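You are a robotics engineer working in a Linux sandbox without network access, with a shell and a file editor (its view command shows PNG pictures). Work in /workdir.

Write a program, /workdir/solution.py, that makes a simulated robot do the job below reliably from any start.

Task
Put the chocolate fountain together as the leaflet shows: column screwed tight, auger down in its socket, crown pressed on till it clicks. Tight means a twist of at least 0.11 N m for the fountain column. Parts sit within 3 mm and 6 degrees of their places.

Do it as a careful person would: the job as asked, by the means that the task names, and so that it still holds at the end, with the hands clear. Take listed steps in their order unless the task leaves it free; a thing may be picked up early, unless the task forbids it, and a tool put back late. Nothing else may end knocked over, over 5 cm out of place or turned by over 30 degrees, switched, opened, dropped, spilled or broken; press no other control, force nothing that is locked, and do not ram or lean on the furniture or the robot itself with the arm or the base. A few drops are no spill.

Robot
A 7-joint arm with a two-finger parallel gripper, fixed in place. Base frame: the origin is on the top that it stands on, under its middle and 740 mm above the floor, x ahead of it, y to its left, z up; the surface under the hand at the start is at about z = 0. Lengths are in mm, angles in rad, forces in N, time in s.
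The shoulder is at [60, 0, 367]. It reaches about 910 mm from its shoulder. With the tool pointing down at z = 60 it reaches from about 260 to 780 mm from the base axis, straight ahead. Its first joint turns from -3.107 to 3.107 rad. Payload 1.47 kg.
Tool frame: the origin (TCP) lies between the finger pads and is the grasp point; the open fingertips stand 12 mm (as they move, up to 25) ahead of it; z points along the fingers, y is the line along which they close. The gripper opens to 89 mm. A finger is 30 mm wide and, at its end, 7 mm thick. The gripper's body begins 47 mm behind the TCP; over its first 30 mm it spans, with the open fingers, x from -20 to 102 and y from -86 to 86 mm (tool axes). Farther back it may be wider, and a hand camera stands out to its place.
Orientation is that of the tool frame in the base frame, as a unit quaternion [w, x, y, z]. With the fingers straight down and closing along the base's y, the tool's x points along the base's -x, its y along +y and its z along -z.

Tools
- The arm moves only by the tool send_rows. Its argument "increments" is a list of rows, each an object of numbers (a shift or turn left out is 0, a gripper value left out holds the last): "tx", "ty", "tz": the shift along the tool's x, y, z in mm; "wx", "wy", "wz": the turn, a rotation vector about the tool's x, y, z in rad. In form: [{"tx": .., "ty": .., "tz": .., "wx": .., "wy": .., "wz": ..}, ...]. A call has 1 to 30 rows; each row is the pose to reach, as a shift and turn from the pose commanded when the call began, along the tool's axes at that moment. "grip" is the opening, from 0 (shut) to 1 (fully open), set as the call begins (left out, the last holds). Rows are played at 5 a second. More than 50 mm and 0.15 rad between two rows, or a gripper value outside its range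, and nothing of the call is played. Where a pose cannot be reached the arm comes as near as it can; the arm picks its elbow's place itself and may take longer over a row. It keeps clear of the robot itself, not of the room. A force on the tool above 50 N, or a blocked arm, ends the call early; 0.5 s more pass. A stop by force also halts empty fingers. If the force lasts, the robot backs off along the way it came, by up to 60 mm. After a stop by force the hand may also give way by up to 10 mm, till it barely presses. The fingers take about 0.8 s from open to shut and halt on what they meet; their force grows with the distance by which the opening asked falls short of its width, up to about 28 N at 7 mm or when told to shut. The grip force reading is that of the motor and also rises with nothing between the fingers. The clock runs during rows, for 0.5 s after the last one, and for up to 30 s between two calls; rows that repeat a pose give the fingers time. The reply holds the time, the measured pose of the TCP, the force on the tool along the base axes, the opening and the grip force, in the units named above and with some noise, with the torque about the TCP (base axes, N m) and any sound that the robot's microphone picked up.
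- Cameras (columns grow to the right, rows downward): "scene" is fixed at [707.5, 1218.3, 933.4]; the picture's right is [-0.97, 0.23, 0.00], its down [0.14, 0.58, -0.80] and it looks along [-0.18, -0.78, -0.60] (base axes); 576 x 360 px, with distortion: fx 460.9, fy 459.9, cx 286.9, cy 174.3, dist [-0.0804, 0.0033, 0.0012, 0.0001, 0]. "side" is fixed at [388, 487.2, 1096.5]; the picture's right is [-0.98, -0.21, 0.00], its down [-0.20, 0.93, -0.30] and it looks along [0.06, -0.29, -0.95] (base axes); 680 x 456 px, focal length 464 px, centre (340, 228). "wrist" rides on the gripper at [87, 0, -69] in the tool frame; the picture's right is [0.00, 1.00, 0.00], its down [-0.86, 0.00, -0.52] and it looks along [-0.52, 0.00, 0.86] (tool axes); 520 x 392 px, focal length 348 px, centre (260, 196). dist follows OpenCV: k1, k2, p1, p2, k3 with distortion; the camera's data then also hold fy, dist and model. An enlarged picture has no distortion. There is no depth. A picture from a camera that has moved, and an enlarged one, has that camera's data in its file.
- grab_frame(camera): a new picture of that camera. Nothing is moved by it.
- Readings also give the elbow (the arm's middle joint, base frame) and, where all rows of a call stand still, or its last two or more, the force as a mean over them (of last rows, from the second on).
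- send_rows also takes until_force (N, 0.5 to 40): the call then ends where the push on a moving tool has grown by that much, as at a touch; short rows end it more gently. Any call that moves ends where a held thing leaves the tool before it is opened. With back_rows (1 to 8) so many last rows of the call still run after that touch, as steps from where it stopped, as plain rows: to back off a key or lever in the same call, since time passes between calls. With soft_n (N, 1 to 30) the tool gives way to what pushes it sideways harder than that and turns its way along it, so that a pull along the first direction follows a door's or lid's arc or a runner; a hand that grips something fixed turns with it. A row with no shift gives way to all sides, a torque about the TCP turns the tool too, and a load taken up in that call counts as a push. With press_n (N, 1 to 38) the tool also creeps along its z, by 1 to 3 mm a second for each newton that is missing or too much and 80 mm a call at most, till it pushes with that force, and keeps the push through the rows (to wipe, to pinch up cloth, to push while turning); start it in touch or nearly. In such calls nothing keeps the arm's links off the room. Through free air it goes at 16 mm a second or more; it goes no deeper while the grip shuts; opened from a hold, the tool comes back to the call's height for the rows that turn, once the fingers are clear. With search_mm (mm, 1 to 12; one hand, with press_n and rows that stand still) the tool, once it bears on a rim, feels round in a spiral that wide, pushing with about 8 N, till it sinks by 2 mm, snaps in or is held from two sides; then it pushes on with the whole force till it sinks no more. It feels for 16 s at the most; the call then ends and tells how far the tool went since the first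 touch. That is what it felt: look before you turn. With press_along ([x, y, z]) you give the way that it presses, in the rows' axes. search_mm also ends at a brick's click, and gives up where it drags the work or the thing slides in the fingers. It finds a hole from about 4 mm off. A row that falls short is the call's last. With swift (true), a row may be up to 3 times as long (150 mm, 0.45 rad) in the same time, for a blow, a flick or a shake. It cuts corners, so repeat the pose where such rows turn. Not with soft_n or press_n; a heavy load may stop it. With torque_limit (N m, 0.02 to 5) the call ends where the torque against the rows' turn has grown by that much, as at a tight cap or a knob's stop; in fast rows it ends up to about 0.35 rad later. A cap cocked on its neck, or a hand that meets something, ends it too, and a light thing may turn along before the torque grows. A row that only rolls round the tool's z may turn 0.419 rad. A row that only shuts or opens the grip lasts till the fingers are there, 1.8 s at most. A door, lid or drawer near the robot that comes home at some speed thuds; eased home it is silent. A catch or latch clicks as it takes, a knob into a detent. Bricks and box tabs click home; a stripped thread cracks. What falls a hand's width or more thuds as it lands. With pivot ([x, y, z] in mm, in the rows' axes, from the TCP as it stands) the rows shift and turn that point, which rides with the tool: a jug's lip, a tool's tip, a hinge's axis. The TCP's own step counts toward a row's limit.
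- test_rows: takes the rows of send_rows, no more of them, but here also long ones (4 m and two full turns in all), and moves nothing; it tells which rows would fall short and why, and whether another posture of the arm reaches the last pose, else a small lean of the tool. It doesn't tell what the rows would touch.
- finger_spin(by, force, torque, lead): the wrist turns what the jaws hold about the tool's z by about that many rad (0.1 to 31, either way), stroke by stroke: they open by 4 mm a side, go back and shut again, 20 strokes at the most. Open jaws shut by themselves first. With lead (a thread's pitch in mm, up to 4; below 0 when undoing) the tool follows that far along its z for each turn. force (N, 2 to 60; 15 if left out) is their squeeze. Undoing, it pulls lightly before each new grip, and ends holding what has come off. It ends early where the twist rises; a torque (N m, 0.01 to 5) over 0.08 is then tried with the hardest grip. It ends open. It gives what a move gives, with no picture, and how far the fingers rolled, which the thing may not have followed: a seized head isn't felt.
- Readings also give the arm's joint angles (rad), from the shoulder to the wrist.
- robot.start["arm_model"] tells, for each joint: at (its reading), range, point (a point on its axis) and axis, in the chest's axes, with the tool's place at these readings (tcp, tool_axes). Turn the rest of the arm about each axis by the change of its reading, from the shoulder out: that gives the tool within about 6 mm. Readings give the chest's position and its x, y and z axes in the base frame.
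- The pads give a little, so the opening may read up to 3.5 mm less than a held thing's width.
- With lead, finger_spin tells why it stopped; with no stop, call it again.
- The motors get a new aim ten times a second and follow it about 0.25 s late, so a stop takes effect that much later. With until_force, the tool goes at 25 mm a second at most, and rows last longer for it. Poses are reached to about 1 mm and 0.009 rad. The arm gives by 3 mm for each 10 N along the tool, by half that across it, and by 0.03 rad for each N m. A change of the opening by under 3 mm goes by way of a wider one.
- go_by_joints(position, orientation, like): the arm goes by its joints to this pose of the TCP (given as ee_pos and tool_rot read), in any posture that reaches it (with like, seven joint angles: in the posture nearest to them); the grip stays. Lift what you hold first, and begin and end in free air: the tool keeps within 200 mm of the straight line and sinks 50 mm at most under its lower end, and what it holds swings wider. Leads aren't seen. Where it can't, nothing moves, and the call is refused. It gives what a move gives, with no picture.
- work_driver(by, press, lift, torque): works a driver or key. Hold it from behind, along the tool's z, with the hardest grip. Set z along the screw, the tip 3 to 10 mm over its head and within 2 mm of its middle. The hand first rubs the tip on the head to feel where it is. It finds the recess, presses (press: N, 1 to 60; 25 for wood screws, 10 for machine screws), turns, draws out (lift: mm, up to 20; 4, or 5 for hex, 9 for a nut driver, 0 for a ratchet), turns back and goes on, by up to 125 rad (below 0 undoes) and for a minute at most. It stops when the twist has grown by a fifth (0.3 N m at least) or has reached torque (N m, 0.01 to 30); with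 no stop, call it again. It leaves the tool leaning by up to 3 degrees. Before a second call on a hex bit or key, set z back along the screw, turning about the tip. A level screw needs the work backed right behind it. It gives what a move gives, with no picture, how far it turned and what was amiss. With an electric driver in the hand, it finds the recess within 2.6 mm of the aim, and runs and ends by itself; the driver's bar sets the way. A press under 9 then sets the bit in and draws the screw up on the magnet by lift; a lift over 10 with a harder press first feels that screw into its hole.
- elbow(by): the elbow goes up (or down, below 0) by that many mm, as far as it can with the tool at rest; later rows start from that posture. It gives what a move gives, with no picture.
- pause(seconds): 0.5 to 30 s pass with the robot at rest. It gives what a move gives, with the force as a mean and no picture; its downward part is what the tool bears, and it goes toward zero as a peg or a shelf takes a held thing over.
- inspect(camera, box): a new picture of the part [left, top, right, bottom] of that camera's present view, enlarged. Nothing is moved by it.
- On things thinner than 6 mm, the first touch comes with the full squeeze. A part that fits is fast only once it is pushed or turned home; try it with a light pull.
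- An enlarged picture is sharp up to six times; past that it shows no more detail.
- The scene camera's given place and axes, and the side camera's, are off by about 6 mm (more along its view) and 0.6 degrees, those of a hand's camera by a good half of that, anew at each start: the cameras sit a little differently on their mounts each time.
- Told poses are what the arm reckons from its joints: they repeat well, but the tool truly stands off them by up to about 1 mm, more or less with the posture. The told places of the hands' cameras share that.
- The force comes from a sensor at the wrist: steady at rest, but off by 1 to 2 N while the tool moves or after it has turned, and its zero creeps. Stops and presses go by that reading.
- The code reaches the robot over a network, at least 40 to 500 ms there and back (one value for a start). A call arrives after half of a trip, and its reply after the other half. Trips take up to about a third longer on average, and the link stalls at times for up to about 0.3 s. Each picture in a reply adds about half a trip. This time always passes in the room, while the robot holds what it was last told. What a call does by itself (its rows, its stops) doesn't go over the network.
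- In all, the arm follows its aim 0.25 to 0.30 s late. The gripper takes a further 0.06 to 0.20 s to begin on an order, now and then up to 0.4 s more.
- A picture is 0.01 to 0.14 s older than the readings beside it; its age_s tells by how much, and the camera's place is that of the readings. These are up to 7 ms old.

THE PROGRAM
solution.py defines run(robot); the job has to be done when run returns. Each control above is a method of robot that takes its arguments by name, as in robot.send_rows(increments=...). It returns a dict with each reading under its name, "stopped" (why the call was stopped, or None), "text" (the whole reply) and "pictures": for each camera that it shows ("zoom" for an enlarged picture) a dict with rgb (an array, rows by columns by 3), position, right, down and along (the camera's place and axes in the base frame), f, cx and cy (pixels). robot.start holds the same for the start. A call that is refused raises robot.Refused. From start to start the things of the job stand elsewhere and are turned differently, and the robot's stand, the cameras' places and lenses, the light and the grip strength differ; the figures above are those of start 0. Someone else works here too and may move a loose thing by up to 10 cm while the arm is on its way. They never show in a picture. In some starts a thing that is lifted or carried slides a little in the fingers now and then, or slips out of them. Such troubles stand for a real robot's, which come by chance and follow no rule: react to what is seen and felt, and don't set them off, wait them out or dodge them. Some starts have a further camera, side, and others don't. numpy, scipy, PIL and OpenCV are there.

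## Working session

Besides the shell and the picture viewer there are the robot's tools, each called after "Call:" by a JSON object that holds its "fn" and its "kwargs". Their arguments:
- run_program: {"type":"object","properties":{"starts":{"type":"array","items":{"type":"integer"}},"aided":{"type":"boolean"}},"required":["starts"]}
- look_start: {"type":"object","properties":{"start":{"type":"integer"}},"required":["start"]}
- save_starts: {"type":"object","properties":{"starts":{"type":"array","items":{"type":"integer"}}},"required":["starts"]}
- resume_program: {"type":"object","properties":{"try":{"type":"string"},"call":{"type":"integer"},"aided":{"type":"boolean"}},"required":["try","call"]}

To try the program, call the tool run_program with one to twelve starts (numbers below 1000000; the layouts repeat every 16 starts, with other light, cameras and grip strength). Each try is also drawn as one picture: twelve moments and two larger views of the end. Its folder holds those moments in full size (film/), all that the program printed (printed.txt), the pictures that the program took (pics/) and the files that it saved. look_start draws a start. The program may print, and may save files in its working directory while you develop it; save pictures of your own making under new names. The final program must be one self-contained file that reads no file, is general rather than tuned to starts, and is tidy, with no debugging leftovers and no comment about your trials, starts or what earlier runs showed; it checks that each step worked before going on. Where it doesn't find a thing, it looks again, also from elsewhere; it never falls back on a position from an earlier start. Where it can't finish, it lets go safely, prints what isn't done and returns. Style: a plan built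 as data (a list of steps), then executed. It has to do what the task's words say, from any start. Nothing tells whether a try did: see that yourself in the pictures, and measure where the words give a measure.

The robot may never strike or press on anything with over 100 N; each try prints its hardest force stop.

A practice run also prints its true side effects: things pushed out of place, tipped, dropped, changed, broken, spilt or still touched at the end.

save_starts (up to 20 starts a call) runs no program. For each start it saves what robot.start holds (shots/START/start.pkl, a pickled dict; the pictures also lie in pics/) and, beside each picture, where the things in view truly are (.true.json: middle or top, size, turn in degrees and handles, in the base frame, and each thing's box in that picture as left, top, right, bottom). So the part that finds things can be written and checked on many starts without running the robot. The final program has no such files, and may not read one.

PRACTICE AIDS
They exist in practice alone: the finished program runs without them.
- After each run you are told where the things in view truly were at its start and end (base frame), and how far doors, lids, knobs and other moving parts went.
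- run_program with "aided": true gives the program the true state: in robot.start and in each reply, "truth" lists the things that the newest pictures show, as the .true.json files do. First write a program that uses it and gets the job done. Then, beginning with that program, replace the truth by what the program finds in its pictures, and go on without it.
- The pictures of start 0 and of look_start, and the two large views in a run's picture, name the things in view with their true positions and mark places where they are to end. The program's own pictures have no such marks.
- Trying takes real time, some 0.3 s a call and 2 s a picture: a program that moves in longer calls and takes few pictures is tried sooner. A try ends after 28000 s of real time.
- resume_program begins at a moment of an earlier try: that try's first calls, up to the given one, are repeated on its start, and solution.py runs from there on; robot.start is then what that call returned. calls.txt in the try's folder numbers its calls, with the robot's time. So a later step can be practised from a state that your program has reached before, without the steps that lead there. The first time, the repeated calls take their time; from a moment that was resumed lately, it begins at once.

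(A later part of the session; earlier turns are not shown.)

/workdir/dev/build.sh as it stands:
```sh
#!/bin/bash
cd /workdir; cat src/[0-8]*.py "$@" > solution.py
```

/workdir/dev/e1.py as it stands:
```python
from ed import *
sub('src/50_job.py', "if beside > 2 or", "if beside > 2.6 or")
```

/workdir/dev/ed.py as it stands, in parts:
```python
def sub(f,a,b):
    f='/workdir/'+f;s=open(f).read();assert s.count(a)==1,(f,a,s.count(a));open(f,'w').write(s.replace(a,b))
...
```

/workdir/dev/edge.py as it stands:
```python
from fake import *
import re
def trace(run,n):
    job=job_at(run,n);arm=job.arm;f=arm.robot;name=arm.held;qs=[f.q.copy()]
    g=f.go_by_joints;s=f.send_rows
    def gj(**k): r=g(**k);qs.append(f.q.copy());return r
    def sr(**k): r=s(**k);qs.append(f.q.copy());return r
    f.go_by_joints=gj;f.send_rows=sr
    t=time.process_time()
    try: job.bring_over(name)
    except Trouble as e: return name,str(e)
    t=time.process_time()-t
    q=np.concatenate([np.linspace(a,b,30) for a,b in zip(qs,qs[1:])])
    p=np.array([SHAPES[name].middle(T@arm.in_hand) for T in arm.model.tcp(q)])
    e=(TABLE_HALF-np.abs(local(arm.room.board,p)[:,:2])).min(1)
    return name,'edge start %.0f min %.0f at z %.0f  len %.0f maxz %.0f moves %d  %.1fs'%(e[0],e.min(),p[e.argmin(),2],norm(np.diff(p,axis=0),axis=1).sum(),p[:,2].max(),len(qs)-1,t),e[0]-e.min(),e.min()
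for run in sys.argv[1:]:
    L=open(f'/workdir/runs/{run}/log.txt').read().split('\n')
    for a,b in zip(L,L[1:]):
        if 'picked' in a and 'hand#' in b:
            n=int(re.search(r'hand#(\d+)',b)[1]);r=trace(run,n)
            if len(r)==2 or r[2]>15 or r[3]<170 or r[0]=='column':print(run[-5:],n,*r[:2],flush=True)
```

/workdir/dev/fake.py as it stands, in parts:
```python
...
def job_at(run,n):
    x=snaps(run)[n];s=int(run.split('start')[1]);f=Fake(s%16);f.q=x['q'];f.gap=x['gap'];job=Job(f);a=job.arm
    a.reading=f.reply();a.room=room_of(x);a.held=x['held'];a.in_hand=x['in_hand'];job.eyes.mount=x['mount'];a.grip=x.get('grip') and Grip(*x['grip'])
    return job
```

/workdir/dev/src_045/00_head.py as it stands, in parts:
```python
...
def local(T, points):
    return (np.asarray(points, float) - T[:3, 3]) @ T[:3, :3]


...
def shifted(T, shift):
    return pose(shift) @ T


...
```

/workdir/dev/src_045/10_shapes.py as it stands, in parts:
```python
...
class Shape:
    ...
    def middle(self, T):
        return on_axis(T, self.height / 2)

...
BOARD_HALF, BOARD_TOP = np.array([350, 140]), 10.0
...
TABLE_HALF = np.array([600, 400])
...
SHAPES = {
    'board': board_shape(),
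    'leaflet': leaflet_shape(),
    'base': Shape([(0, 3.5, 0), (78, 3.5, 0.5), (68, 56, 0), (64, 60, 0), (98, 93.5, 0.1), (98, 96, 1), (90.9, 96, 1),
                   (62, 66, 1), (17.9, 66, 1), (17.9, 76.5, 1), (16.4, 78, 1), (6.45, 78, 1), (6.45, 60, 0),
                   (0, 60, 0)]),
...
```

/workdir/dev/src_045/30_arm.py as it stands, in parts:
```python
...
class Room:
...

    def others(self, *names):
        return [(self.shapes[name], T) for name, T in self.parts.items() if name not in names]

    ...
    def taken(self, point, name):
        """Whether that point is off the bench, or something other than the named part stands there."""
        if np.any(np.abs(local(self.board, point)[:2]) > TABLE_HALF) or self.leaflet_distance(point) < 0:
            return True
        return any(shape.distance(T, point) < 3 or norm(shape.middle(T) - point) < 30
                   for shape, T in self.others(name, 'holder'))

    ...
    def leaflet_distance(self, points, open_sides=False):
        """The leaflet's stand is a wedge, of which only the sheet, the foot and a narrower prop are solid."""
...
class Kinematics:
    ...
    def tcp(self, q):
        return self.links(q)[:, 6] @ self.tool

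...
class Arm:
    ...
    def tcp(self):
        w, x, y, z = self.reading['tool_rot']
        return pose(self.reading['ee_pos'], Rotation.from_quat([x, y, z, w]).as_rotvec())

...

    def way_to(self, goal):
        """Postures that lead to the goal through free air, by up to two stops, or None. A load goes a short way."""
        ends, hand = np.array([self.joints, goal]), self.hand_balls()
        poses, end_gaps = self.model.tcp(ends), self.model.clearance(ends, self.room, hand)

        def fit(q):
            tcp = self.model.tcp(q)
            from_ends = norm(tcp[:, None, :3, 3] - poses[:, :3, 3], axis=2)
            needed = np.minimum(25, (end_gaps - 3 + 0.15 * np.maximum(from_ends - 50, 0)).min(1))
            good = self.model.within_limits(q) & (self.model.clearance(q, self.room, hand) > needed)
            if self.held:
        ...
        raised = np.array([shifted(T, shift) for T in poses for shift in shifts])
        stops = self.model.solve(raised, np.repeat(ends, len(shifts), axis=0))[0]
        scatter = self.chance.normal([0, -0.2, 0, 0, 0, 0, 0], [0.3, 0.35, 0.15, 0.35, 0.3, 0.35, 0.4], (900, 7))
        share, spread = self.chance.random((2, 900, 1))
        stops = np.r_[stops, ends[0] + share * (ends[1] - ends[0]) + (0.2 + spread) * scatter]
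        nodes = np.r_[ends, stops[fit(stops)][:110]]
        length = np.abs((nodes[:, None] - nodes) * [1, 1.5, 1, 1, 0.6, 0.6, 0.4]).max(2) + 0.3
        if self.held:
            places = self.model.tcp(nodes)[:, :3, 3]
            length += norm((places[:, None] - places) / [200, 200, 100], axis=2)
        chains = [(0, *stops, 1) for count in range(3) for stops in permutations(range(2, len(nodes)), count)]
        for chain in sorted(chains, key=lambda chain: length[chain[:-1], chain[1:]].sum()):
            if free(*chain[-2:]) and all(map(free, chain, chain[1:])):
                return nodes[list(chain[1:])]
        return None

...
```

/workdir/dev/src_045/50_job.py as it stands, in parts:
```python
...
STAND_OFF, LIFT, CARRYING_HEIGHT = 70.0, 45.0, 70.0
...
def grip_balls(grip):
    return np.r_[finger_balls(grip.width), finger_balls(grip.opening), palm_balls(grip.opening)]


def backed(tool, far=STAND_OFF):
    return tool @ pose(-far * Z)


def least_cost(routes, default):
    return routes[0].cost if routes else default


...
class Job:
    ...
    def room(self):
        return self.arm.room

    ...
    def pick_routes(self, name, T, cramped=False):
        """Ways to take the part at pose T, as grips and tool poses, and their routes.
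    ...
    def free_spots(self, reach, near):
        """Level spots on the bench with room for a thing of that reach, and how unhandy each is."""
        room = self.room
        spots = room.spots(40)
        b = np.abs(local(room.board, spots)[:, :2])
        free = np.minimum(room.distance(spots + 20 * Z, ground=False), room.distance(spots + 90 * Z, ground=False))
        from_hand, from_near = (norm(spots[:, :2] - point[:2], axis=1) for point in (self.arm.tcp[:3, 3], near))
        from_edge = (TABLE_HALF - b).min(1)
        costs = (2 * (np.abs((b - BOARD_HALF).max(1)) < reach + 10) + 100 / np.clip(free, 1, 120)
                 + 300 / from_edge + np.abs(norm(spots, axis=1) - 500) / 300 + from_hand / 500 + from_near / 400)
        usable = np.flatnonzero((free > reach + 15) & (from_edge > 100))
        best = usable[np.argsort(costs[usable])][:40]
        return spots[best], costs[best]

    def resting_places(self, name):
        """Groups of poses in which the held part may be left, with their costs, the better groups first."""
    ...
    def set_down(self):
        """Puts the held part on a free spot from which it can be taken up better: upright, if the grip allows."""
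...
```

```bash
cd /workdir/dev && cat /tmp/a.txt /tmp/b.txt > /tmp/before.txt && python - <<'E'
from ed import *
sub('src/30_arm.py','''    def others(self, *names):
''','''    def from_edge(self, points):
        """How far the points are inside the bench's edge."""
        return (TABLE_HALF - np.abs(local(self.board, points)[..., :2])).min(-1)

    def others(self, *names):
''')
sub('src/30_arm.py','''        if np.any(np.abs(local(self.board, point)[:2]) > TABLE_HALF) or self.leaflet_distance(point) < 0:
''','''        if self.from_edge(point) < 0 or self.leaflet_distance(point) < 0:
''')
sub('src/30_arm.py','''    def way_to(self, goal):
        """Postures that lead to the goal through free air, by up to two stops, or None. A load goes a short way."""
''','''    def carrying_costs(self, q):
        """How far a load goes between any two of the postures; stretches near the bench's edge count for more."""
        hand = self.model.tcp((q[:, None] + q).reshape(-1, 7) / 2)
        halfway = (hand @ np.r_[SHAPES[self.held].middle(self.in_hand), 1])[:, :3].reshape(len(q), len(q), 3)
        risk = 1 + (130 / np.maximum(self.room.from_edge(halfway), 65)) ** 3
        halves = norm((halfway - halfway.diagonal().T) / [200, 200, 100], axis=2) * (risk + risk.diagonal()) / 2
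        return halves + halves.T

    def way_to(self, goal):
        """Postures that lead to the goal through free air, by up to two stops, or None."""
''')
sub('src/30_arm.py','''            places = self.model.tcp(nodes)[:, :3, 3]
            length += norm((places[:, None] - places) / [200, 200, 100], axis=2)
''','''            length += self.carrying_costs(nodes)
''')
sub('src/50_job.py','''        from_edge = (TABLE_HALF - b).min(1)
''','''        from_edge = room.from_edge(spots)
''')
sub('src/50_job.py','''        costs = (2 * (np.abs((b - BOARD_HALF).max(1)) < reach + 10) + 100 / np.clip(free, 1, 120)
                 + 300 / from_edge + np.abs(norm(spots, axis=1) - 500) / 300 + from_hand / 500 + from_near / 400)
''','''        costs = (2 * (np.abs((b - BOARD_HALF).max(1)) < reach + 10) + 100 / np.clip(free, 1, 120) + from_hand / 500
                 + (250 / from_edge) ** 2 + np.abs(norm(spots, axis=1) - 500) / 300 + from_near / 400)
''')
E
cd /workdir/runs; A=$(ls -d 046_* | head -6); B=$(ls -d 046_* | tail -6); cd ../dev; (timeout 500 python edge.py $A > /tmp/a.txt 2>&1 & timeout 500 python edge.py $B > /tmp/b.txt 2>&1; wait); cat /tmp/a.txt /tmp/b.txt > /tmp/after.txt; diff <(sed 's/  [0-9.]*s$//' /tmp/before.txt) <(sed 's/  [0-9.]*s$//' /tmp/after.txt) | grep '^[<>]' | sort -k2,2 -k3,3n -s
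```

```text
< 60001 47 auger edge start 222 min 147 at z 112  len 679 maxz 390 moves 4
> 60001 47 auger edge start 222 min 177 at z 285  len 657 maxz 390 moves 4
< 60001 61 large tier edge start 346 min 168 at z 195  len 608 maxz 315 moves 6
> 60001 61 large tier edge start 346 min 180 at z 108  len 630 maxz 315 moves 6
< 60001 85 small tier edge start 270 min 119 at z 251  len 981 maxz 324 moves 5
> 60001 85 small tier edge start 270 min 252 at z 137  len 1210 maxz 333 moves 5
< 60002 36 auger edge start 324 min 180 at z 170  len 915 maxz 390 moves 5
< 60002 48 large tier edge start 278 min 45 at z 253  len 1294 maxz 327 moves 5
> 60002 48 large tier edge start 278 min 180 at z 87  len 1450 maxz 329 moves 5
< 60002 60 medium tier edge start 264 min 179 at z 183  len 885 maxz 325 moves 4
< 60003 17 column edge start 118 min 118 at z 67  len 1034 maxz 239 moves 6
> 60003 17 column edge start 118 min 118 at z 67  len 910 maxz 239 moves 6
< 60003 36 auger edge start 326 min 180 at z 170  len 763 maxz 390 moves 4
< 60004 17 column edge start 282 min 242 at z 144  len 794 maxz 328 moves 5
> 60004 17 column edge start 282 min 260 at z 169  len 789 maxz 328 moves 5
< 60004 89 crown edge start 289 min 143 at z 77  len 855 maxz 325 moves 6
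> 60004 89 crown edge start 289 min 257 at z 137  len 1174 maxz 328 moves 5
< 60005 48 large tier edge start 327 min 180 at z 327  len 1303 maxz 327 moves 5
> 60005 48 large tier edge start 327 min 180 at z 327  len 1291 maxz 327 moves 5
< 60006 22 column edge start 142 min 108 at z 93  len 503 maxz 233 moves 5
> 60006 22 column edge start 142 min 132 at z 76  len 929 maxz 282 moves 5
< 60007 17 column edge start 112 min 104 at z 109  len 937 maxz 235 moves 7
> 60007 17 column edge start 112 min 92 at z 121  len 1014 maxz 248 moves 6
< 60007 48 large tier edge start 269 min 140 at z 87  len 911 maxz 327 moves 6
< 60007 90 crown edge start 235 min 180 at z 85  len 527 maxz 325 moves 4
< 60008 17 column edge start 278 min 180 at z 233  len 770 maxz 249 moves 5
> 60008 17 column edge start 278 min 221 at z 223  len 774 maxz 247 moves 5
< 60008 73 small tier edge start 236 min 180 at z 324  len 549 maxz 332 moves 3
< 60009 68 medium tier edge start 218 min 119 at z 273  len 1207 maxz 325 moves 5
> 60009 68 medium tier edge start 218 min 175 at z 160  len 1213 maxz 329 moves 5
< 60009 86 small tier edge start 205 min 180 at z 203  len 500 maxz 324 moves 3
```

```bash
cd /workdir; sed -n 1,208p src/10_shapes.py; cat src/20_vision.py
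```

```text
# ---------------------------------------------------------------- the parts' shapes

class Shape:
    """One or more bodies of revolution about z.

    profiles: corners (radius, height, weight) of each section, counterclockwise. The weight tells
    how clearly the corner shows as a ring; a side between two corners of no weight has no outline.
    fins: outlines, counterclockwise, of flat pieces that stand out from the body.
    envelope: a section that holds the fins too.
    """

    def __init__(self, *profiles, fins=(), fin_thickness=0.0, spin_period=0.0, envelope=None):
        self.profiles = [np.array(profile, float) for profile in profiles]
        first, second = (np.concatenate([np.roll(p, -ahead, axis=0) for p in self.profiles]) for ahead in (0, 1))
        self.rings, self.outlined = first[first[:, 2] > 0], first[:, 2] + second[:, 2] > 0
        self.start, self.end = first[:, :2], second[:, :2]
        self.normal = unit((self.end - self.start)[:, ::-1] * [1, -1])
        self.fins, self.fin_thickness = np.array(fins, float).reshape(-1, 2, 3), fin_thickness
        self.spin_period = spin_period
        sections = [p[:, :2] for p in self.profiles] if envelope is None else [np.array(envelope, float)]
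        outer = np.concatenate(sections)
        hull = cv2.convexHull(np.float32(np.r_[outer, outer * [-1, 1]]))[:, 0]
        self.hull = np.array(sorted(hull[hull[:, 0] >= 0].tolist(), key=lambda corner: corner[1]))
        self.radius, self.height = outer.max(axis=0)
        self.reach = np.hypot(self.radius, self.height / 2)
        air = np.ones((int(self.height) + 241, int(self.radius) + 121), np.uint8)
        for section in sections:
            cv2.fillPoly(air, [np.round(section + [0, 120]).astype(np.int32)], 0)
        self.field = cv2.distanceTransform(air, cv2.DIST_L2, cv2.DIST_MASK_PRECISE)

    def middle(self, T):
        return on_axis(T, self.height / 2)

    def distance(self, T, points):
        """How far the points are from the body at pose T, up to about 120 mm."""
        p = local(T, points)
        rows = np.clip(p[..., 2] + 120.5, 0, self.field.shape[0] - 1).astype(int)
        columns = np.minimum(np.hypot(p[..., 0], p[..., 1]) + 0.5, self.field.shape[1] - 1).astype(int)
        return self.field[rows, columns]

    def hides(self, points, eye):
        """Which points the body hides from the eye, all in the body's own frame."""
        d = unit(eye - points)
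        nr, nh = self.normal.T
        a, b, e = ((m[:, :2] * n[:, :2]).sum(1)[:, None] for m, n in ((d, d), (points, d), (points, points)))
        u = (self.normal * self.start).sum(1) - nh * points[:, 2:]
        v = nh * d[:, 2:]
        disc = nr ** 2 * (b * b - a * e) + 2 * b * u * v + a * u * u + e * v * v
        root = np.abs(nr) * np.sqrt(np.maximum(disc, 0))
        low, high = np.minimum(self.start, self.end) - 0.01, np.maximum(self.start, self.end) + 0.01
        far = norm(eye - points, axis=1)[:, None]
        hidden = np.zeros(len(points), bool)
        for sign in (1, -1):
            t = (sign * root - nr ** 2 * b - u * v) / (nr ** 2 * a - v * v + 1e-12)
            r, h = np.sqrt(np.abs(a * t * t + 2 * b * t + e)), points[:, 2:] + t * d[:, 2:]
            hidden |= ((disc >= 0) & (t > 0.4) & (t < far) & (r > low[:, 0]) & (r < high[:, 0])
                       & (h > low[:, 1]) & (h < high[:, 1])).any(1)
        return hidden

    def edges(self, eye, step):
        """Points, tangents and weights of the edges that the eye sees, in the body's frame."""
        points, tangents, weights = [], [], []
        for r, h, weight in self.rings:
            angle = around(max(8, int(2 * np.pi * r / step)))
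            c, s = np.cos(angle), np.sin(angle)
            points.append(np.stack([r * c, r * s, h + 0 * c], 1))
            tangents.append(np.stack([-s, c, 0 * c], 1))
            weights.append(weight + 0 * c)
        to_eye = eye - self.fins[:, 0]
        upper_edge = np.sign(np.cross(self.fins[:, 1] - self.fins[:, 0], to_eye)[:, 2] * to_eye[:, 2])
        lines = list(self.fins + upper_edge[:, None, None] * self.fin_thickness / 2 * Z)
        away, bearing = np.hypot(eye[0], eye[1]) + 1e-9, np.arctan2(eye[1], eye[0])
        for r0, h0, r1, h1, nr, nh in np.c_[self.start, self.end, self.normal][self.outlined]:
            cosine = (r0 - nh * (eye[2] - h0) / nr) / away if nr > 0.1 else 2
            if abs(cosine) < 1 and h1 - h0 > 2:
                for side in (1, -1):
                    out = heading(bearing + side * np.arccos(cosine))
                    lines.append((r0 * out + h0 * Z, r1 * out + h1 * Z))
        a, b = np.reshape(lines, (-1, 2, 3)).transpose(1, 0, 2)
        lengths = norm(b - a, axis=1)
        run = np.arange(step / 2, lengths.sum(), step)
        line = np.searchsorted(np.cumsum(lengths), run)
        tangents.append(unit(b - a)[line])
        points.append(b[line] - (np.cumsum(lengths)[line] - run)[:, None] * tangents[-1])
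        weights.append(np.ones(len(run)))
        points, tangents, weights = map(np.concatenate, (points, tangents, weights))
        seen = ~self.hides(points, eye)
        return points[seen], tangents[seen], weights[seen]


def tier_shape(rim, knee, bore, height):
    neck = height - 13
    return Shape([(rim, 0, 1), (*knee, 0), (bore + 4.1, neck, 0.6), (bore + 4.1, height - 0.7, 0.3),
                  (bore + 3.3, height, 0.8), (bore, height, 1), (bore, neck - 1.4, 0.7), (bore + 1.5, neck - 3, 0),
                  (knee[0] - 1, knee[1] - 2.5, 0), (rim - 3, 0, 0.5)])


def spokes(inner, outer, half_width, height):
    outline = [(inner, -half_width, height), (outer, -half_width, height),
               (outer, half_width, height), (inner, half_width, height)]
    return [carry(pose(turn=angle * Z), line) for angle in around(6) for line in zip(outline, outline[1:])]


def flight(radius, top, pitch, turns, end_weight):
    """The rim of the auger's flight, and its upper end, which tells how the auger is turned."""
    points = [radius * heading(2 * np.pi * t) + (top + pitch * t) * Z for t in np.linspace(-turns, 0, 163)]
    return list(zip(points, points[1:])) + end_weight * [(points[-1] - 0.5 * X, (6, 0, top + 0.5))]


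def drawing(lines, radius, height):
    """The shape of a thing that is known by straight lines alone."""
    return Shape([(0, 0, 0), (1, 0, 0), (0, 1, 0)], fins=lines, spin_period=2 * np.pi,
                 envelope=[(0, 0), (radius, 0), (0, height)])


def board_shape():
    rim = [(*BOARD_HALF * side, BOARD_TOP) for side in np.array([(1, 1), (-1, 1), (-1, -1), (1, -1), (1, 1)])]
    return drawing(list(zip(rim, rim[1:])), 250, BOARD_TOP)


def leaflet_shape():
    up = unit(np.array([0, LEAFLET_LEAN, LEAFLET_HEIGHT]))
    lines = [(x * X + 7 * up, x * X + 272 * up) for x in (-201, -121, -40, 40, 121, 201)]
    lines += [(x * X, x * X + 305 * up) for x in (-LEAFLET_HALF_WIDTH, LEAFLET_HALF_WIDTH)]
    lines += [(-201 * X + s * up, 201 * X + s * up) for s in (0, 140, 272, 305)]
    return drawing(lines, 120, LEAFLET_HEIGHT)


BOARD_HALF, BOARD_TOP = np.array([350, 140]), 10.0
HOLDER_ON_BOARD = (-165, 75, BOARD_TOP)
TABLE_HALF = np.array([600, 400])
LEAFLET_HALF_WIDTH, LEAFLET_PROP, LEAFLET_LEAN, LEAFLET_DEPTH, LEAFLET_HEIGHT = 210, 140, 150, 195, 265

SHAPES = {
    'board': board_shape(),
    'leaflet': leaflet_shape(),
    'base': Shape([(0, 3.5, 0), (78, 3.5, 0.5), (68, 56, 0), (64, 60, 0), (98, 93.5, 0.1), (98, 96, 1), (90.9, 96, 1),
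                   (62, 66, 1), (17.9, 66, 1), (17.9, 76.5, 1), (16.4, 78, 1), (6.45, 78, 1), (6.45, 60, 0),
                   (0, 60, 0)]),
    'column': Shape([(25, 0, 0.7), (25, 62, 0.8), (22, 62, 0.6), (22, 94, 0.8), (19, 94, 0.6), (19, 126, 0.8),
                     (16, 126, 0.6), (16, 165, 1.5), (13.4, 165, 0.5), (12.4, 164, 1.5), (12.4, 14, 0),
                     (18.4, 14, 0), (18.4, 1, 1), (19.4, 0, 1)]),
    'auger': Shape([(0, 0, 0), (5, 0, 0.3), (5, 18, 0), (11.4, 18, 1), (11.4, 26, 1), (9, 26, 0), (9, 160, 0),
                    (4.5, 160, 0), (4.5, 167.5, 0), (6.25, 169.5, 1), (6.25, 196.5, 3), (4, 200, 2), (0, 200, 0)],
                   fins=flight(11.4, 166.5, 20, 6.75, 8), fin_thickness=-0.4, spin_period=2 * np.pi,
                   envelope=[(0, 0), (5, 0), (5, 18), (11.4, 18), (11.4, 166), (6, 169), (6, 200), (0, 200)]),
    'lying auger': Shape([(0, 0, 0), (4.5, 0, 0.1), (4.5, 200, 0.1), (0, 200, 0)],
                         fins=flight(11.4, 166.5, 20, 6.75, 0)),
    'holder': Shape([(23.5, 0, 0.7), (23.5, 28, 1), (21.5, 30, 0), (12.5, 30, 0.5), (12.5, 0, 0)]),
    'large tier': tier_shape(64, (49, 14), 22.4, 35),
    'medium tier': tier_shape(52, (40, 11.5), 19.4, 31),
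    'small tier': tier_shape(41, (31, 10), 16.4, 28),
    'crown': Shape([(20.5, 0, 0.5), (20.5, 14, 0), (27, 19, 0.5), (27, 30, 1), (24, 30, 1), (24, 20, 0.8),
                    (12.4, 15.5, 1), (12.4, 12, 0.4), (16.2, 12, 0), (16.2, 1, 0.5), (17.2, 0, 0.5)]),
    'guide': Shape([(11.1, 0, 0.3), (11.1, 7, 0), (12.3, 7, 0), (12.3, 28.4, 0.7), (10.5, 31, 0), (0.75, 31, 0.5),
                    (0.75, 26, 0), (6.6, 26, 0), (6.6, 0, 0.5)],
                   fins=spokes(12.4, 27.7, 2.8, 9), fin_thickness=2.1, spin_period=np.pi / 3,
                   envelope=[(0, 0), (11, 0), (11, 7), (28, 7), (28, 11), (12.3, 11), (12.3, 30), (0, 31)]),
}


# ---------------------------------------------------------------- how the parts are held and where they go

# A grip: the tool's pose in the part's frame, the part's width there, how far the fingers open
# for it, and how awkward it is. It may be turned about the part's axis at will.
Grip = namedtuple('Grip', 'tool width opening cost')

# A part: the height of its seat on the base; how far above the seat it enters its close fit, and how far
# above it it comes to rest by its own weight; by how many degrees it may stand askew, at what tilts it lies
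# when fallen, and from what tilts it rights itself; and its grips.
Part = namedtuple('Part', 'seat entry proud tilts fallen rights grips')

CAMERA_MOUNT = frame((86.7, 0, -69.4), (-0.517, 0, 0.856), Y)


def tip_reach(gap):
    """How far the fingertips stand ahead of the TCP at this opening."""
    return np.sqrt(55 ** 2 - (gap / 2 - 9) ** 2) - 30


def across(*rows):
    """Grips across the part, with the camera on either side.

    A row: the tool's lean from the part's axis (degrees), how far beside the axis and at what height
    of the part the pads' leading corner lies, the width, and the cost.
    """
    grips = []
    for lean, beside, height, width, cost in rows:
        for side in (1, -1) if lean else (1,):
            corner = pose((-side * beside, 0, height), (np.pi - side * np.radians(lean)) * Y)
            grips.append(Grip(corner @ pose((-15 * side, 0, -tip_reach(width))), width, width + 18, cost))
    return grips


def on_flats(grips):
    """The auger's grips, turned onto the flats of its head. Those where the camera looks along it are awkward."""
    return [Grip(pose(turn=np.pi / 12 * Z) @ tool, width, opening, cost + 4 * (abs((tool @ CAMERA_MOUNT)[0, 3]) < 70))
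            for tool, width, opening, cost in grips]


def pinches(name):
    """Grips on the thin rim of a tier."""
    (rim, _), (r, h) = SHAPES[name].start[:2]
    slope = unit(np.array([r - rim, 0, h]))
    return [Grip(frame((rim - 1.5) * X + (0.26 * rim - tip_reach(7)) * slope, slope, side * Y), 7.5, 14, 3)
            for side in (1, -1)]


# ---------------------------------------------------------------- seeing

Sight = namedtuple('Sight', 'score pose')


def best_of(sights):
    return max(sights, key=lambda sight: sight.score)


class View:
    """A picture, the pose of its camera, and what is known to stand in the way."""

    def __init__(self, rgb, camera, f, centre):
        self.rgb, self.camera, self.f, self.centre = rgb, camera, f, np.array(centre, float)
        self.size = np.array(rgb.shape[1::-1])
        self.free = np.ones(rgb.shape[:2], np.uint8)
        self.tint = 0.0
        self._gradient = self._responses = None

    @classmethod
    def of(cls, picture):
        camera = np.eye(4)
        camera[:3] = np.c_[picture['right'], picture['down'], picture['along'], picture['position']]
        rgb, f, centre = np.asarray(picture['rgb']), picture['f'], (picture['cx'] - 0.5, picture['cy'] - 0.5)
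        if np.any(picture.get('dist', 0)):
            lens, ideal = (np.array([[f, 0, centre[0]], [0, fy, centre[1]], [0, 0, 1]])
                           for fy in (picture.get('fy', f), f))
            rgb = cv2.undistort(rgb, lens, np.array(picture['dist'], float), None, ideal)
        return cls(rgb, camera, f, centre)

    @property
    def eye(self):
        return self.camera[:3, 3]

    def project(self, points):
        p = local(self.camera, points)
        return self.centre + self.f * p[..., :2] / np.maximum(p[..., 2:], 1.0)

    def ray(self, pixels):
        xy = (np.asarray(pixels, float) - self.centre) / self.f
        return xy @ self.camera[:3, :2].T + self.camera[:3, 2]

    def at_height(self, pixels, z):
        ray = self.ray(pixels)
        return self.eye + ray * (z - self.eye[2]) / np.minimum(ray[..., 2:], -1e-3)

    def pixel_size(self, point):
        return max(local(self.camera, point)[2], 20.0) / self.f

    def cover(self, points):
        """Marks the convex body with these corners as standing before the camera."""
        cv2.fillConvexPoly(self.free, cv2.convexHull(np.clip(self.project(points), -3e4, 3e4).astype(np.int32)), 0)

    def shows(self, pixels):
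        inside = np.all((pixels > 2) & (pixels < self.size - 3), axis=-1)
        index = np.clip(pixels + 0.5, 0, self.size - 1).astype(int)
        return inside & (self.free[index[..., 1], index[..., 0]] > 0)

    def reduced(self, factor):
        """The same view with pixels a whole number of times as large."""
        factor = max(1, int(round(factor)))
        w, h = self.size // factor
        small = View(cv2.resize(self.rgb[:h * factor, :w * factor], (w, h), interpolation=cv2.INTER_AREA),
                     self.camera, self.f / factor, (self.centre + 0.5) / factor - 0.5)
        small.free = self.free[:h * factor:factor, :w * factor:factor].copy()
        return small

    def gradient(self):
        """The colours' slopes along columns and rows, in units of a faint edge."""
        if self._gradient is None:
            image = cv2.GaussianBlur(np.log(self.rgb.astype(np.float32) + 25), (0, 0), 0.9)
            image += self.tint * (image - image.mean(2, keepdims=True))
            gx, gy = cv2.Sobel(image, cv2.CV_32F, 1, 0) / 8, cv2.Sobel(image, cv2.CV_32F, 0, 1) / 8
            faint = 0.008 + 3 * float(np.percentile(norm(gx[::3, ::3], axis=2), 30))
            self._gradient = gx / faint, gy / faint
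        return self._gradient

    def responses(self):
        """For eight directions of an edge, how clearly one runs through each pixel."""
        if self._responses is None:
            gx, gy = self.gradient()
            xx, xy, yy = (gx * gx).sum(2), (gx * gy).sum(2), (gy * gy).sum(2)
            across = np.array([np.sqrt(np.abs(np.sin(a) ** 2 * xx - np.sin(2 * a) * xy + np.cos(a) ** 2 * yy))
                               for a in around(8) / 2], np.float32)
            clear = np.maximum(across - 1.5 * np.roll(across, 4, axis=0), 0)
            clear /= clear + 1 + 0.5 * cv2.dilate(across.max(0), np.ones((5, 5), np.uint8))
            self._responses = 2.5 * np.array([c - cv2.GaussianBlur(c, (0, 0), 5) for c in clear]) * self.free
        return self._responses

    def outline(self, shape, T, step, others=()):
        """The shape's visible edge points, their pixels, directions in the picture, and weights."""
        points, tangents, weights = shape.edges(local(T, self.eye), step)
        world = carry(T, points)
        seen = np.ones(len(points), bool)
        sight_line = unit(shape.middle(T) - self.eye)
        for other, place in others:
            if norm(np.cross(other.middle(place) - self.eye, sight_line)) < other.reach + shape.reach:
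                seen &= ~other.hides(local(place, world), local(place, self.eye))
        pixels = self.project(world)
        along = unit(self.project(carry(T, points + 0.1 * tangents)) - pixels)
        return points[seen], pixels[seen], along[seen], weights[seen]

    def slide(self, shape, T, span, others=()):
        """How well the outline matches at each shift of up to span pixels."""
        step = max(3 * self.pixel_size(shape.middle(T)), shape.reach / 14)
        _, pixels, along, weights = self.outline(shape, T, step, others)
        total = weights.sum() + 8
        near = np.all((pixels > -span) & (pixels < self.size - 1 + span), axis=1)
        if not near.any():
            return np.zeros((2 * span + 1,) * 2, np.float32)
        index = np.round(pixels[near]).astype(int)
        low, high = index.min(0) - span, index.max(0) + span + 1
        before, after = np.maximum(-low, 0), np.maximum(high - self.size, 0)
        patch = np.pad(self.responses()[:, max(low[1], 0):high[1], max(low[0], 0):high[0]],
                       ((0, 0), (before[1], after[1]), (before[0], after[0])))
        direction = np.round(np.arctan2(along[near, 1], along[near, 0]) * 8 / np.pi).astype(int) % 8
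        index -= low + span
        windows = sliding_window_view(patch, (2 * span + 1,) * 2, axis=(1, 2))[direction, index[:, 1], index[:, 0]]
        return np.einsum('n,nij->ij', (weights[near] / total).astype(np.float32), windows)

    def edges_near(self, pixels, normals, span):
        """Offsets and strengths of the four clearest edges along each normal."""
        offsets = np.arange(-span - 1, span + 2)
        grid = (pixels[:, None] + offsets[:, None] * normals[:, None]).astype(np.float32)
        gx, gy = (cv2.remap(g, grid, None, cv2.INTER_CUBIC) for g in self.gradient())
        nx, ny = normals[:, None, :1], normals[:, None, 1:]
        across, lengthwise = norm(gx * nx + gy * ny, axis=2), norm(gx * ny - gy * nx, axis=2)
        left, mid, right = across[:, :-2], across[:, 1:-1], across[:, 2:]
        clear = np.maximum(mid - 2 * lengthwise[:, 1:-1] - 0.3, 0) * ((mid >= left) & (mid > right))
        exact = offsets[1:-1] + np.clip(0.5 * (right - left) / (2 * mid - left - right + 1e-9), -0.5, 0.5)
        best = np.argsort(-clear, axis=1)[:, :4]
        clear = np.take_along_axis(clear, best, 1)
        return np.take_along_axis(exact, best, 1), clear / (clear + 0.6)


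class Trace:
    """The edges of one view that lie near a shape's outline."""

    def __init__(self, view, shape, T, span_mm, others=()):
        self.view, self.scale = view, view.pixel_size(shape.middle(T))
        step = max(2 * self.scale, shape.reach / 50)
        points, pixels, along, weights = view.outline(shape, T, step, others)
        shown = view.shows(pixels)
        self.points, self.pixels, self.weights = points[shown], pixels[shown], weights[shown]
        self.normals = along[shown, ::-1] * [1, -1]
        self.offsets = self.strengths = np.zeros((0, 4))
        if shown.any():
            self.offsets, self.strengths = view.edges_near(self.pixels, self.normals, int(span_mm / self.scale) + 2)

    def misses(self, world, blur):
        """For each point, how many pixels off its edge lies and how surely it has one."""
        moved = ((self.view.project(world) - self.pixels) * self.normals).sum(1)
        miss = self.offsets - moved[:, None]
        pull = self.strengths * np.exp(-0.5 * (miss / max(blur / self.scale, 0.7)) ** 2)
        total = pull.sum(1)
        return (pull * miss).sum(1) / (total + 1e-9), self.weights * total / (total + 0.25), pull.max(1, initial=0)

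    def support(self, T):
        return self.weights @ self.misses(carry(T, self.points), 0.3)[2]


def refine(views, shape, T, others=(), blur=1.5, slack=(30, 30, 30, 0.5, 0.5, 0.5), expected=None):
    """Draws the pose T onto the pictures' edges.

    slack: how far the shape's middle may shift from the expected pose, and the shape turn,
    along the base axes. The score is the share of the outline that the pictures bear out.
    """
    expected = T if expected is None else expected
    stiffness = np.diag(1 / np.square(slack))
    traces = []
    for blur in [b for b in (blur, blur / 2, blur / 4) if b > 0.3] + [0.2]:
        traces = [Trace(view, shape, T, 2.5 * blur, others) for view in views]
        for _ in range(5):
            middle = shape.middle(T)
            A = stiffness.copy()
            b = stiffness @ np.r_[shape.middle(expected) - middle, turn_of(expected @ inv(T))]
            if not shape.spin_period:
                A[3:, 3:] += 1e8 * np.outer(T[:3, 2], T[:3, 2])
            for trace in traces:
                world = carry(T, trace.points)
                miss, weight, _ = trace.misses(world, blur)
                p = local(trace.view.camera, world)
                slope = np.c_[trace.normals, -(trace.normals * p[:, :2]).sum(1) / p[:, 2]] * trace.view.f / p[:, 2:]
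                slope = slope @ trace.view.camera[:3, :3].T
                J = np.c_[slope, np.cross(world - middle, slope)]
                weight = weight * 40 / (trace.weights.sum() + 40) / max(blur / trace.scale, 0.5) ** 2
                A += J.T @ (J * weight[:, None])
                b += J.T @ (weight * miss)
            change = np.linalg.solve(A, b)
            T = shifted(turned(T, change[3:], middle), change[:3])
    return Sight(sum(t.support(T) for t in traces) / (sum(t.weights.sum() for t in traces) + 15), T)


def match(view, shape, guesses, span_mm, others=(), level=True, keep=4, **how):
    """The best fit that begins at one of the guessed poses, shifted by up to span_mm.

    level: the shift keeps the height, if the camera looks down steeply enough; else the distance from the camera.
    """
    level = level and degrees_between(view.eye - shape.middle(guesses[0]), Z) < 68
    scale = view.pixel_size(shape.middle(guesses[0]))
    coarse = view.reduced(np.clip(shape.reach / 55, 0.6, 1.3) / scale)
    span = int(span_mm / coarse.pixel_size(shape.middle(guesses[0]))) + 1
    found = []
    for T in guesses:
        _, score, _, at = cv2.minMaxLoc(coarse.slide(shape, T, span, others))
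        middle = shape.middle(T)
        pixel = coarse.project(middle) + at - span
        spot = (coarse.at_height(pixel, middle[2]) if level
                else coarse.eye + coarse.ray(pixel) * local(coarse.camera, middle)[2])
        found.append(Sight(score, shifted(T, spot - middle)))
    found.sort(key=lambda sight: -sight.score)
    return best_of(refine([view], shape, T, others, **how) for _, T in found[:keep])


def calibrate(views, fits, shape, mount):
    """The camera's mount and the shape's pose that agree with its fits in all the views.

    Also gives by how many mm the worst view is still off.
    """
    tools, edges = [view.camera @ inv(mount) for view in views], []
    for view, T in zip(views, fits):
        trace = Trace(view, shape, T, 0.5)
        edges.append((trace, *trace.misses(carry(T, trace.points), 0.2)[:2]))

    def misses(x):
        camera, T = mount @ pose(x[:3], x[3:6]), fits[0] @ pose(x[6:9], (*x[9:], 0))
        for tool, (trace, miss, weight) in zip(tools, edges):
            trace.view.camera = tool @ camera
            moved = ((trace.view.project(carry(T, trace.points)) - trace.pixels) * trace.normals).sum(1)
            yield (moved - miss) * trace.scale * np.sqrt(weight / weight.sum())

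    x = least_squares(lambda x: np.concatenate([*misses(x), x[:3] / 30, x[3:6] / 0.05]), np.zeros(11),
                      x_scale=[1] * 3 + [0.004] * 3 + [1] * 3 + [0.01] * 2).x
    return mount @ pose(x[:3], x[3:6]), fits[0] @ pose(x[6:9], (*x[9:], 0)), max(map(norm, misses(x)))
```

```bash
cd /workdir/dev; cat > t6.py <<'E'
from fake import *
job=job_at('046_start60006',17);arm=job.arm;arm.robot.width=50
t=time.process_time();job.set_down();T=job.room.parts['column'];m=SHAPES['column'].middle(T)
print(m,job.room.from_edge(m),T[:3,2],time.process_time()-t)
w,r=job.pick_routes('column',T);print(r[0].cost,w[r[0].index][0].width)
E
python t6.py; cd ../runs; A=$(ls -d 037_* 038_* | awk -F start '{l=$2%16; if(l>=12) print $0}' | head -6); cd ../dev; timeout 400 python edge.py $A 2>&1 | awk '$0!~/min 180/' | head -30
```

```text
[348.99 360.49  23.51] 139.98612332508606 [-0.5  -0.86 -0.07] 18.840980013
2.3051608503016077 44
t1004 17 column edge start 327 min 269 at z 209  len 311 maxz 236 moves 3  0.6s
t1004 36 auger edge start 322 min 250 at z 361  len 692 maxz 390 moves 4  0.5s
t1004 48 large tier edge start 283 min 178 at z 327  len 729 maxz 330 moves 4  0.5s
t1004 63 medium tier edge start 275 min 253 at z 305  len 538 maxz 314 moves 5  0.6s
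t1004 75 small tier edge start 336 min 255 at z 304  len 578 maxz 344 moves 3  0.5s
t1004 87 crown edge start 281 min 255 at z 305  len 644 maxz 332 moves 4  0.4s
t1004 104 guide edge start 179 min 167 at z 106  len 904 maxz 345 moves 6  1.5s
t1021 17 column edge start 360 min 252 at z 208  len 513 maxz 252 moves 3  0.6s
t1021 38 auger edge start 326 min 235 at z 360  len 569 maxz 390 moves 4  0.6s
t1021 50 large tier edge start 268 min 241 at z 307  len 642 maxz 342 moves 3  0.3s
t1021 62 medium tier edge start 271 min 241 at z 305  len 643 maxz 345 moves 3  0.5s
t1021 74 small tier edge start 329 min 241 at z 303  len 597 maxz 344 moves 3  0.4s
t1021 86 crown edge start 291 min 240 at z 304  len 594 maxz 345 moves 3  0.4s
t1021 93 crown edge start 363 min 240 at z 304  len 523 maxz 345 moves 3  0.4s
t1021 110 guide edge start 155 min 155 at z 60  len 869 maxz 346 moves 5  1.1s
t2028 17 column edge start 326 min 267 at z 210  len 310 maxz 237 moves 3  0.6s
t2028 36 auger edge start 325 min 253 at z 362  len 690 maxz 390 moves 4  0.5s
t2028 48 large tier edge start 283 min 178 at z 327  len 729 maxz 331 moves 4  0.5s
t2028 60 medium tier edge start 277 min 256 at z 307  len 536 maxz 314 moves 5  0.6s
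t2028 72 small tier edge start 335 min 256 at z 305  len 579 maxz 344 moves 3  0.5s
t2028 84 crown edge start 282 min 257 at z 306  len 732 maxz 345 moves 3  0.4s
t2028 101 guide edge start 178 min 165 at z 109  len 894 maxz 345 moves 6  1.7s
40014 17 column edge start 381 min 338 at z 193  len 330 maxz 232 moves 3  0.6s
40014 36 auger edge start 324 min 280 at z 190  len 744 maxz 390 moves 5  0.6s
40015 17 column edge start 367 min 338 at z 193  len 314 maxz 233 moves 3  0.5s
40015 37 auger edge start 324 min 283 at z 181  len 817 maxz 390 moves 5  0.6s
40015 87 crown edge start 226 min 182 at z 79  len 906 maxz 327 moves 5  0.7s
50012 17 column edge start 326 min 267 at z 210  len 311 maxz 237 moves 3  0.6s
50012 36 auger edge start 324 min 248 at z 361  len 697 maxz 389 moves 4  0.5s
50012 48 large tier edge start 282 min 178 at z 327  len 723 maxz 329 moves 4  0.5s
```

```bash
cd /workdir/dev; cat > t6.py <<'E'
from fake import *
job=job_at('046_start60006',17);arm=job.arm;name='column'
for places,costs,fallen in job.resting_places(name):
    tools=[p@inv(arm.in_hand) for p in places]
    routes=arm.routes([[shifted(G,STAND_OFF*Z),G,backed(G)] for G in tools],grip_balls(arm.grip),1.5,costs)
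    print(fallen,len(routes))
    out=[]
    for k,r in enumerate(routes[:110]):
        m=SHAPES[name].middle(places[r.index]);c=least_cost(job.pick_routes(name,places[r.index])[1],99)
        out.append((round(r.cost+c,1),k,m.round().tolist(),round(job.room.from_edge(m)),round(r.cost,1),round(c,1)))
    for o in sorted(out)[:14]: print(*o)
E
timeout 500 python t6.py
```

```text
False 0
True 229
8.0 0 [349.0, 360.0, 24.0] 140 5.7 2.3
8.1 14 [349.0, 360.0, 24.0] 140 5.9 2.2
8.1 15 [349.0, 360.0, 24.0] 140 5.9 2.2
8.1 20 [376.0, 390.0, 24.0] 140 6.0 2.1
8.2 5 [349.0, 360.0, 24.0] 140 5.7 2.5
8.2 29 [376.0, 390.0, 24.0] 140 6.1 2.2
8.3 1 [349.0, 360.0, 24.0] 140 5.7 2.6
8.3 2 [321.0, 331.0, 24.0] 140 5.7 2.6
8.3 23 [349.0, 360.0, 24.0] 140 6.0 2.3
8.3 26 [321.0, 331.0, 24.0] 140 6.1 2.2
8.3 33 [376.0, 390.0, 24.0] 140 6.2 2.2
8.3 37 [392.0, -176.0, 33.0] 260 6.3 2.0
8.4 4 [321.0, 331.0, 24.0] 140 5.7 2.7
8.4 6 [321.0, 331.0, 24.0] 140 5.7 2.6
```

```bash
cd /workdir; dev/build.sh; awk 'length>120' solution.py | wc -l; wc -l solution.py; grep -nE "open\(|pickle|truth|_log|import os|time\." solution.py; python - <<'E'
import ast,re,solution
s=open('solution.py').read();t=ast.parse(s)
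names=[n.name for n in ast.walk(t) if isinstance(n,(ast.FunctionDef,ast.ClassDef))]+[x.id for n in t.body if isinstance(n,ast.Assign) for g in n.targets for x in ast.walk(g) if isinstance(x,ast.Name)]+[a.asname or a.name for n in t.body if isinstance(n,(ast.Import,ast.ImportFrom)) for a in n.names]
print('unused:',[n for n in names if len(re.findall(r'\b'+n+r'\b',s))<2])
E
cp solution.py dev/solution_047.py
```

```text
0
1939 solution.py
672:def in_the_open(view, shape, sight, others):
750:        sights.append(in_the_open(view, shape, polished(view, shape, Sight(0.0, T), (0, 180), others), others))
1346:        return min((in_the_open(view, shape, refine([view], shape, sight.pose, others, slack=[1e-3] * 6), others)
1357:            score, T = in_the_open(self.latest, shape, sight, self.room.others(name))
unused: []
```

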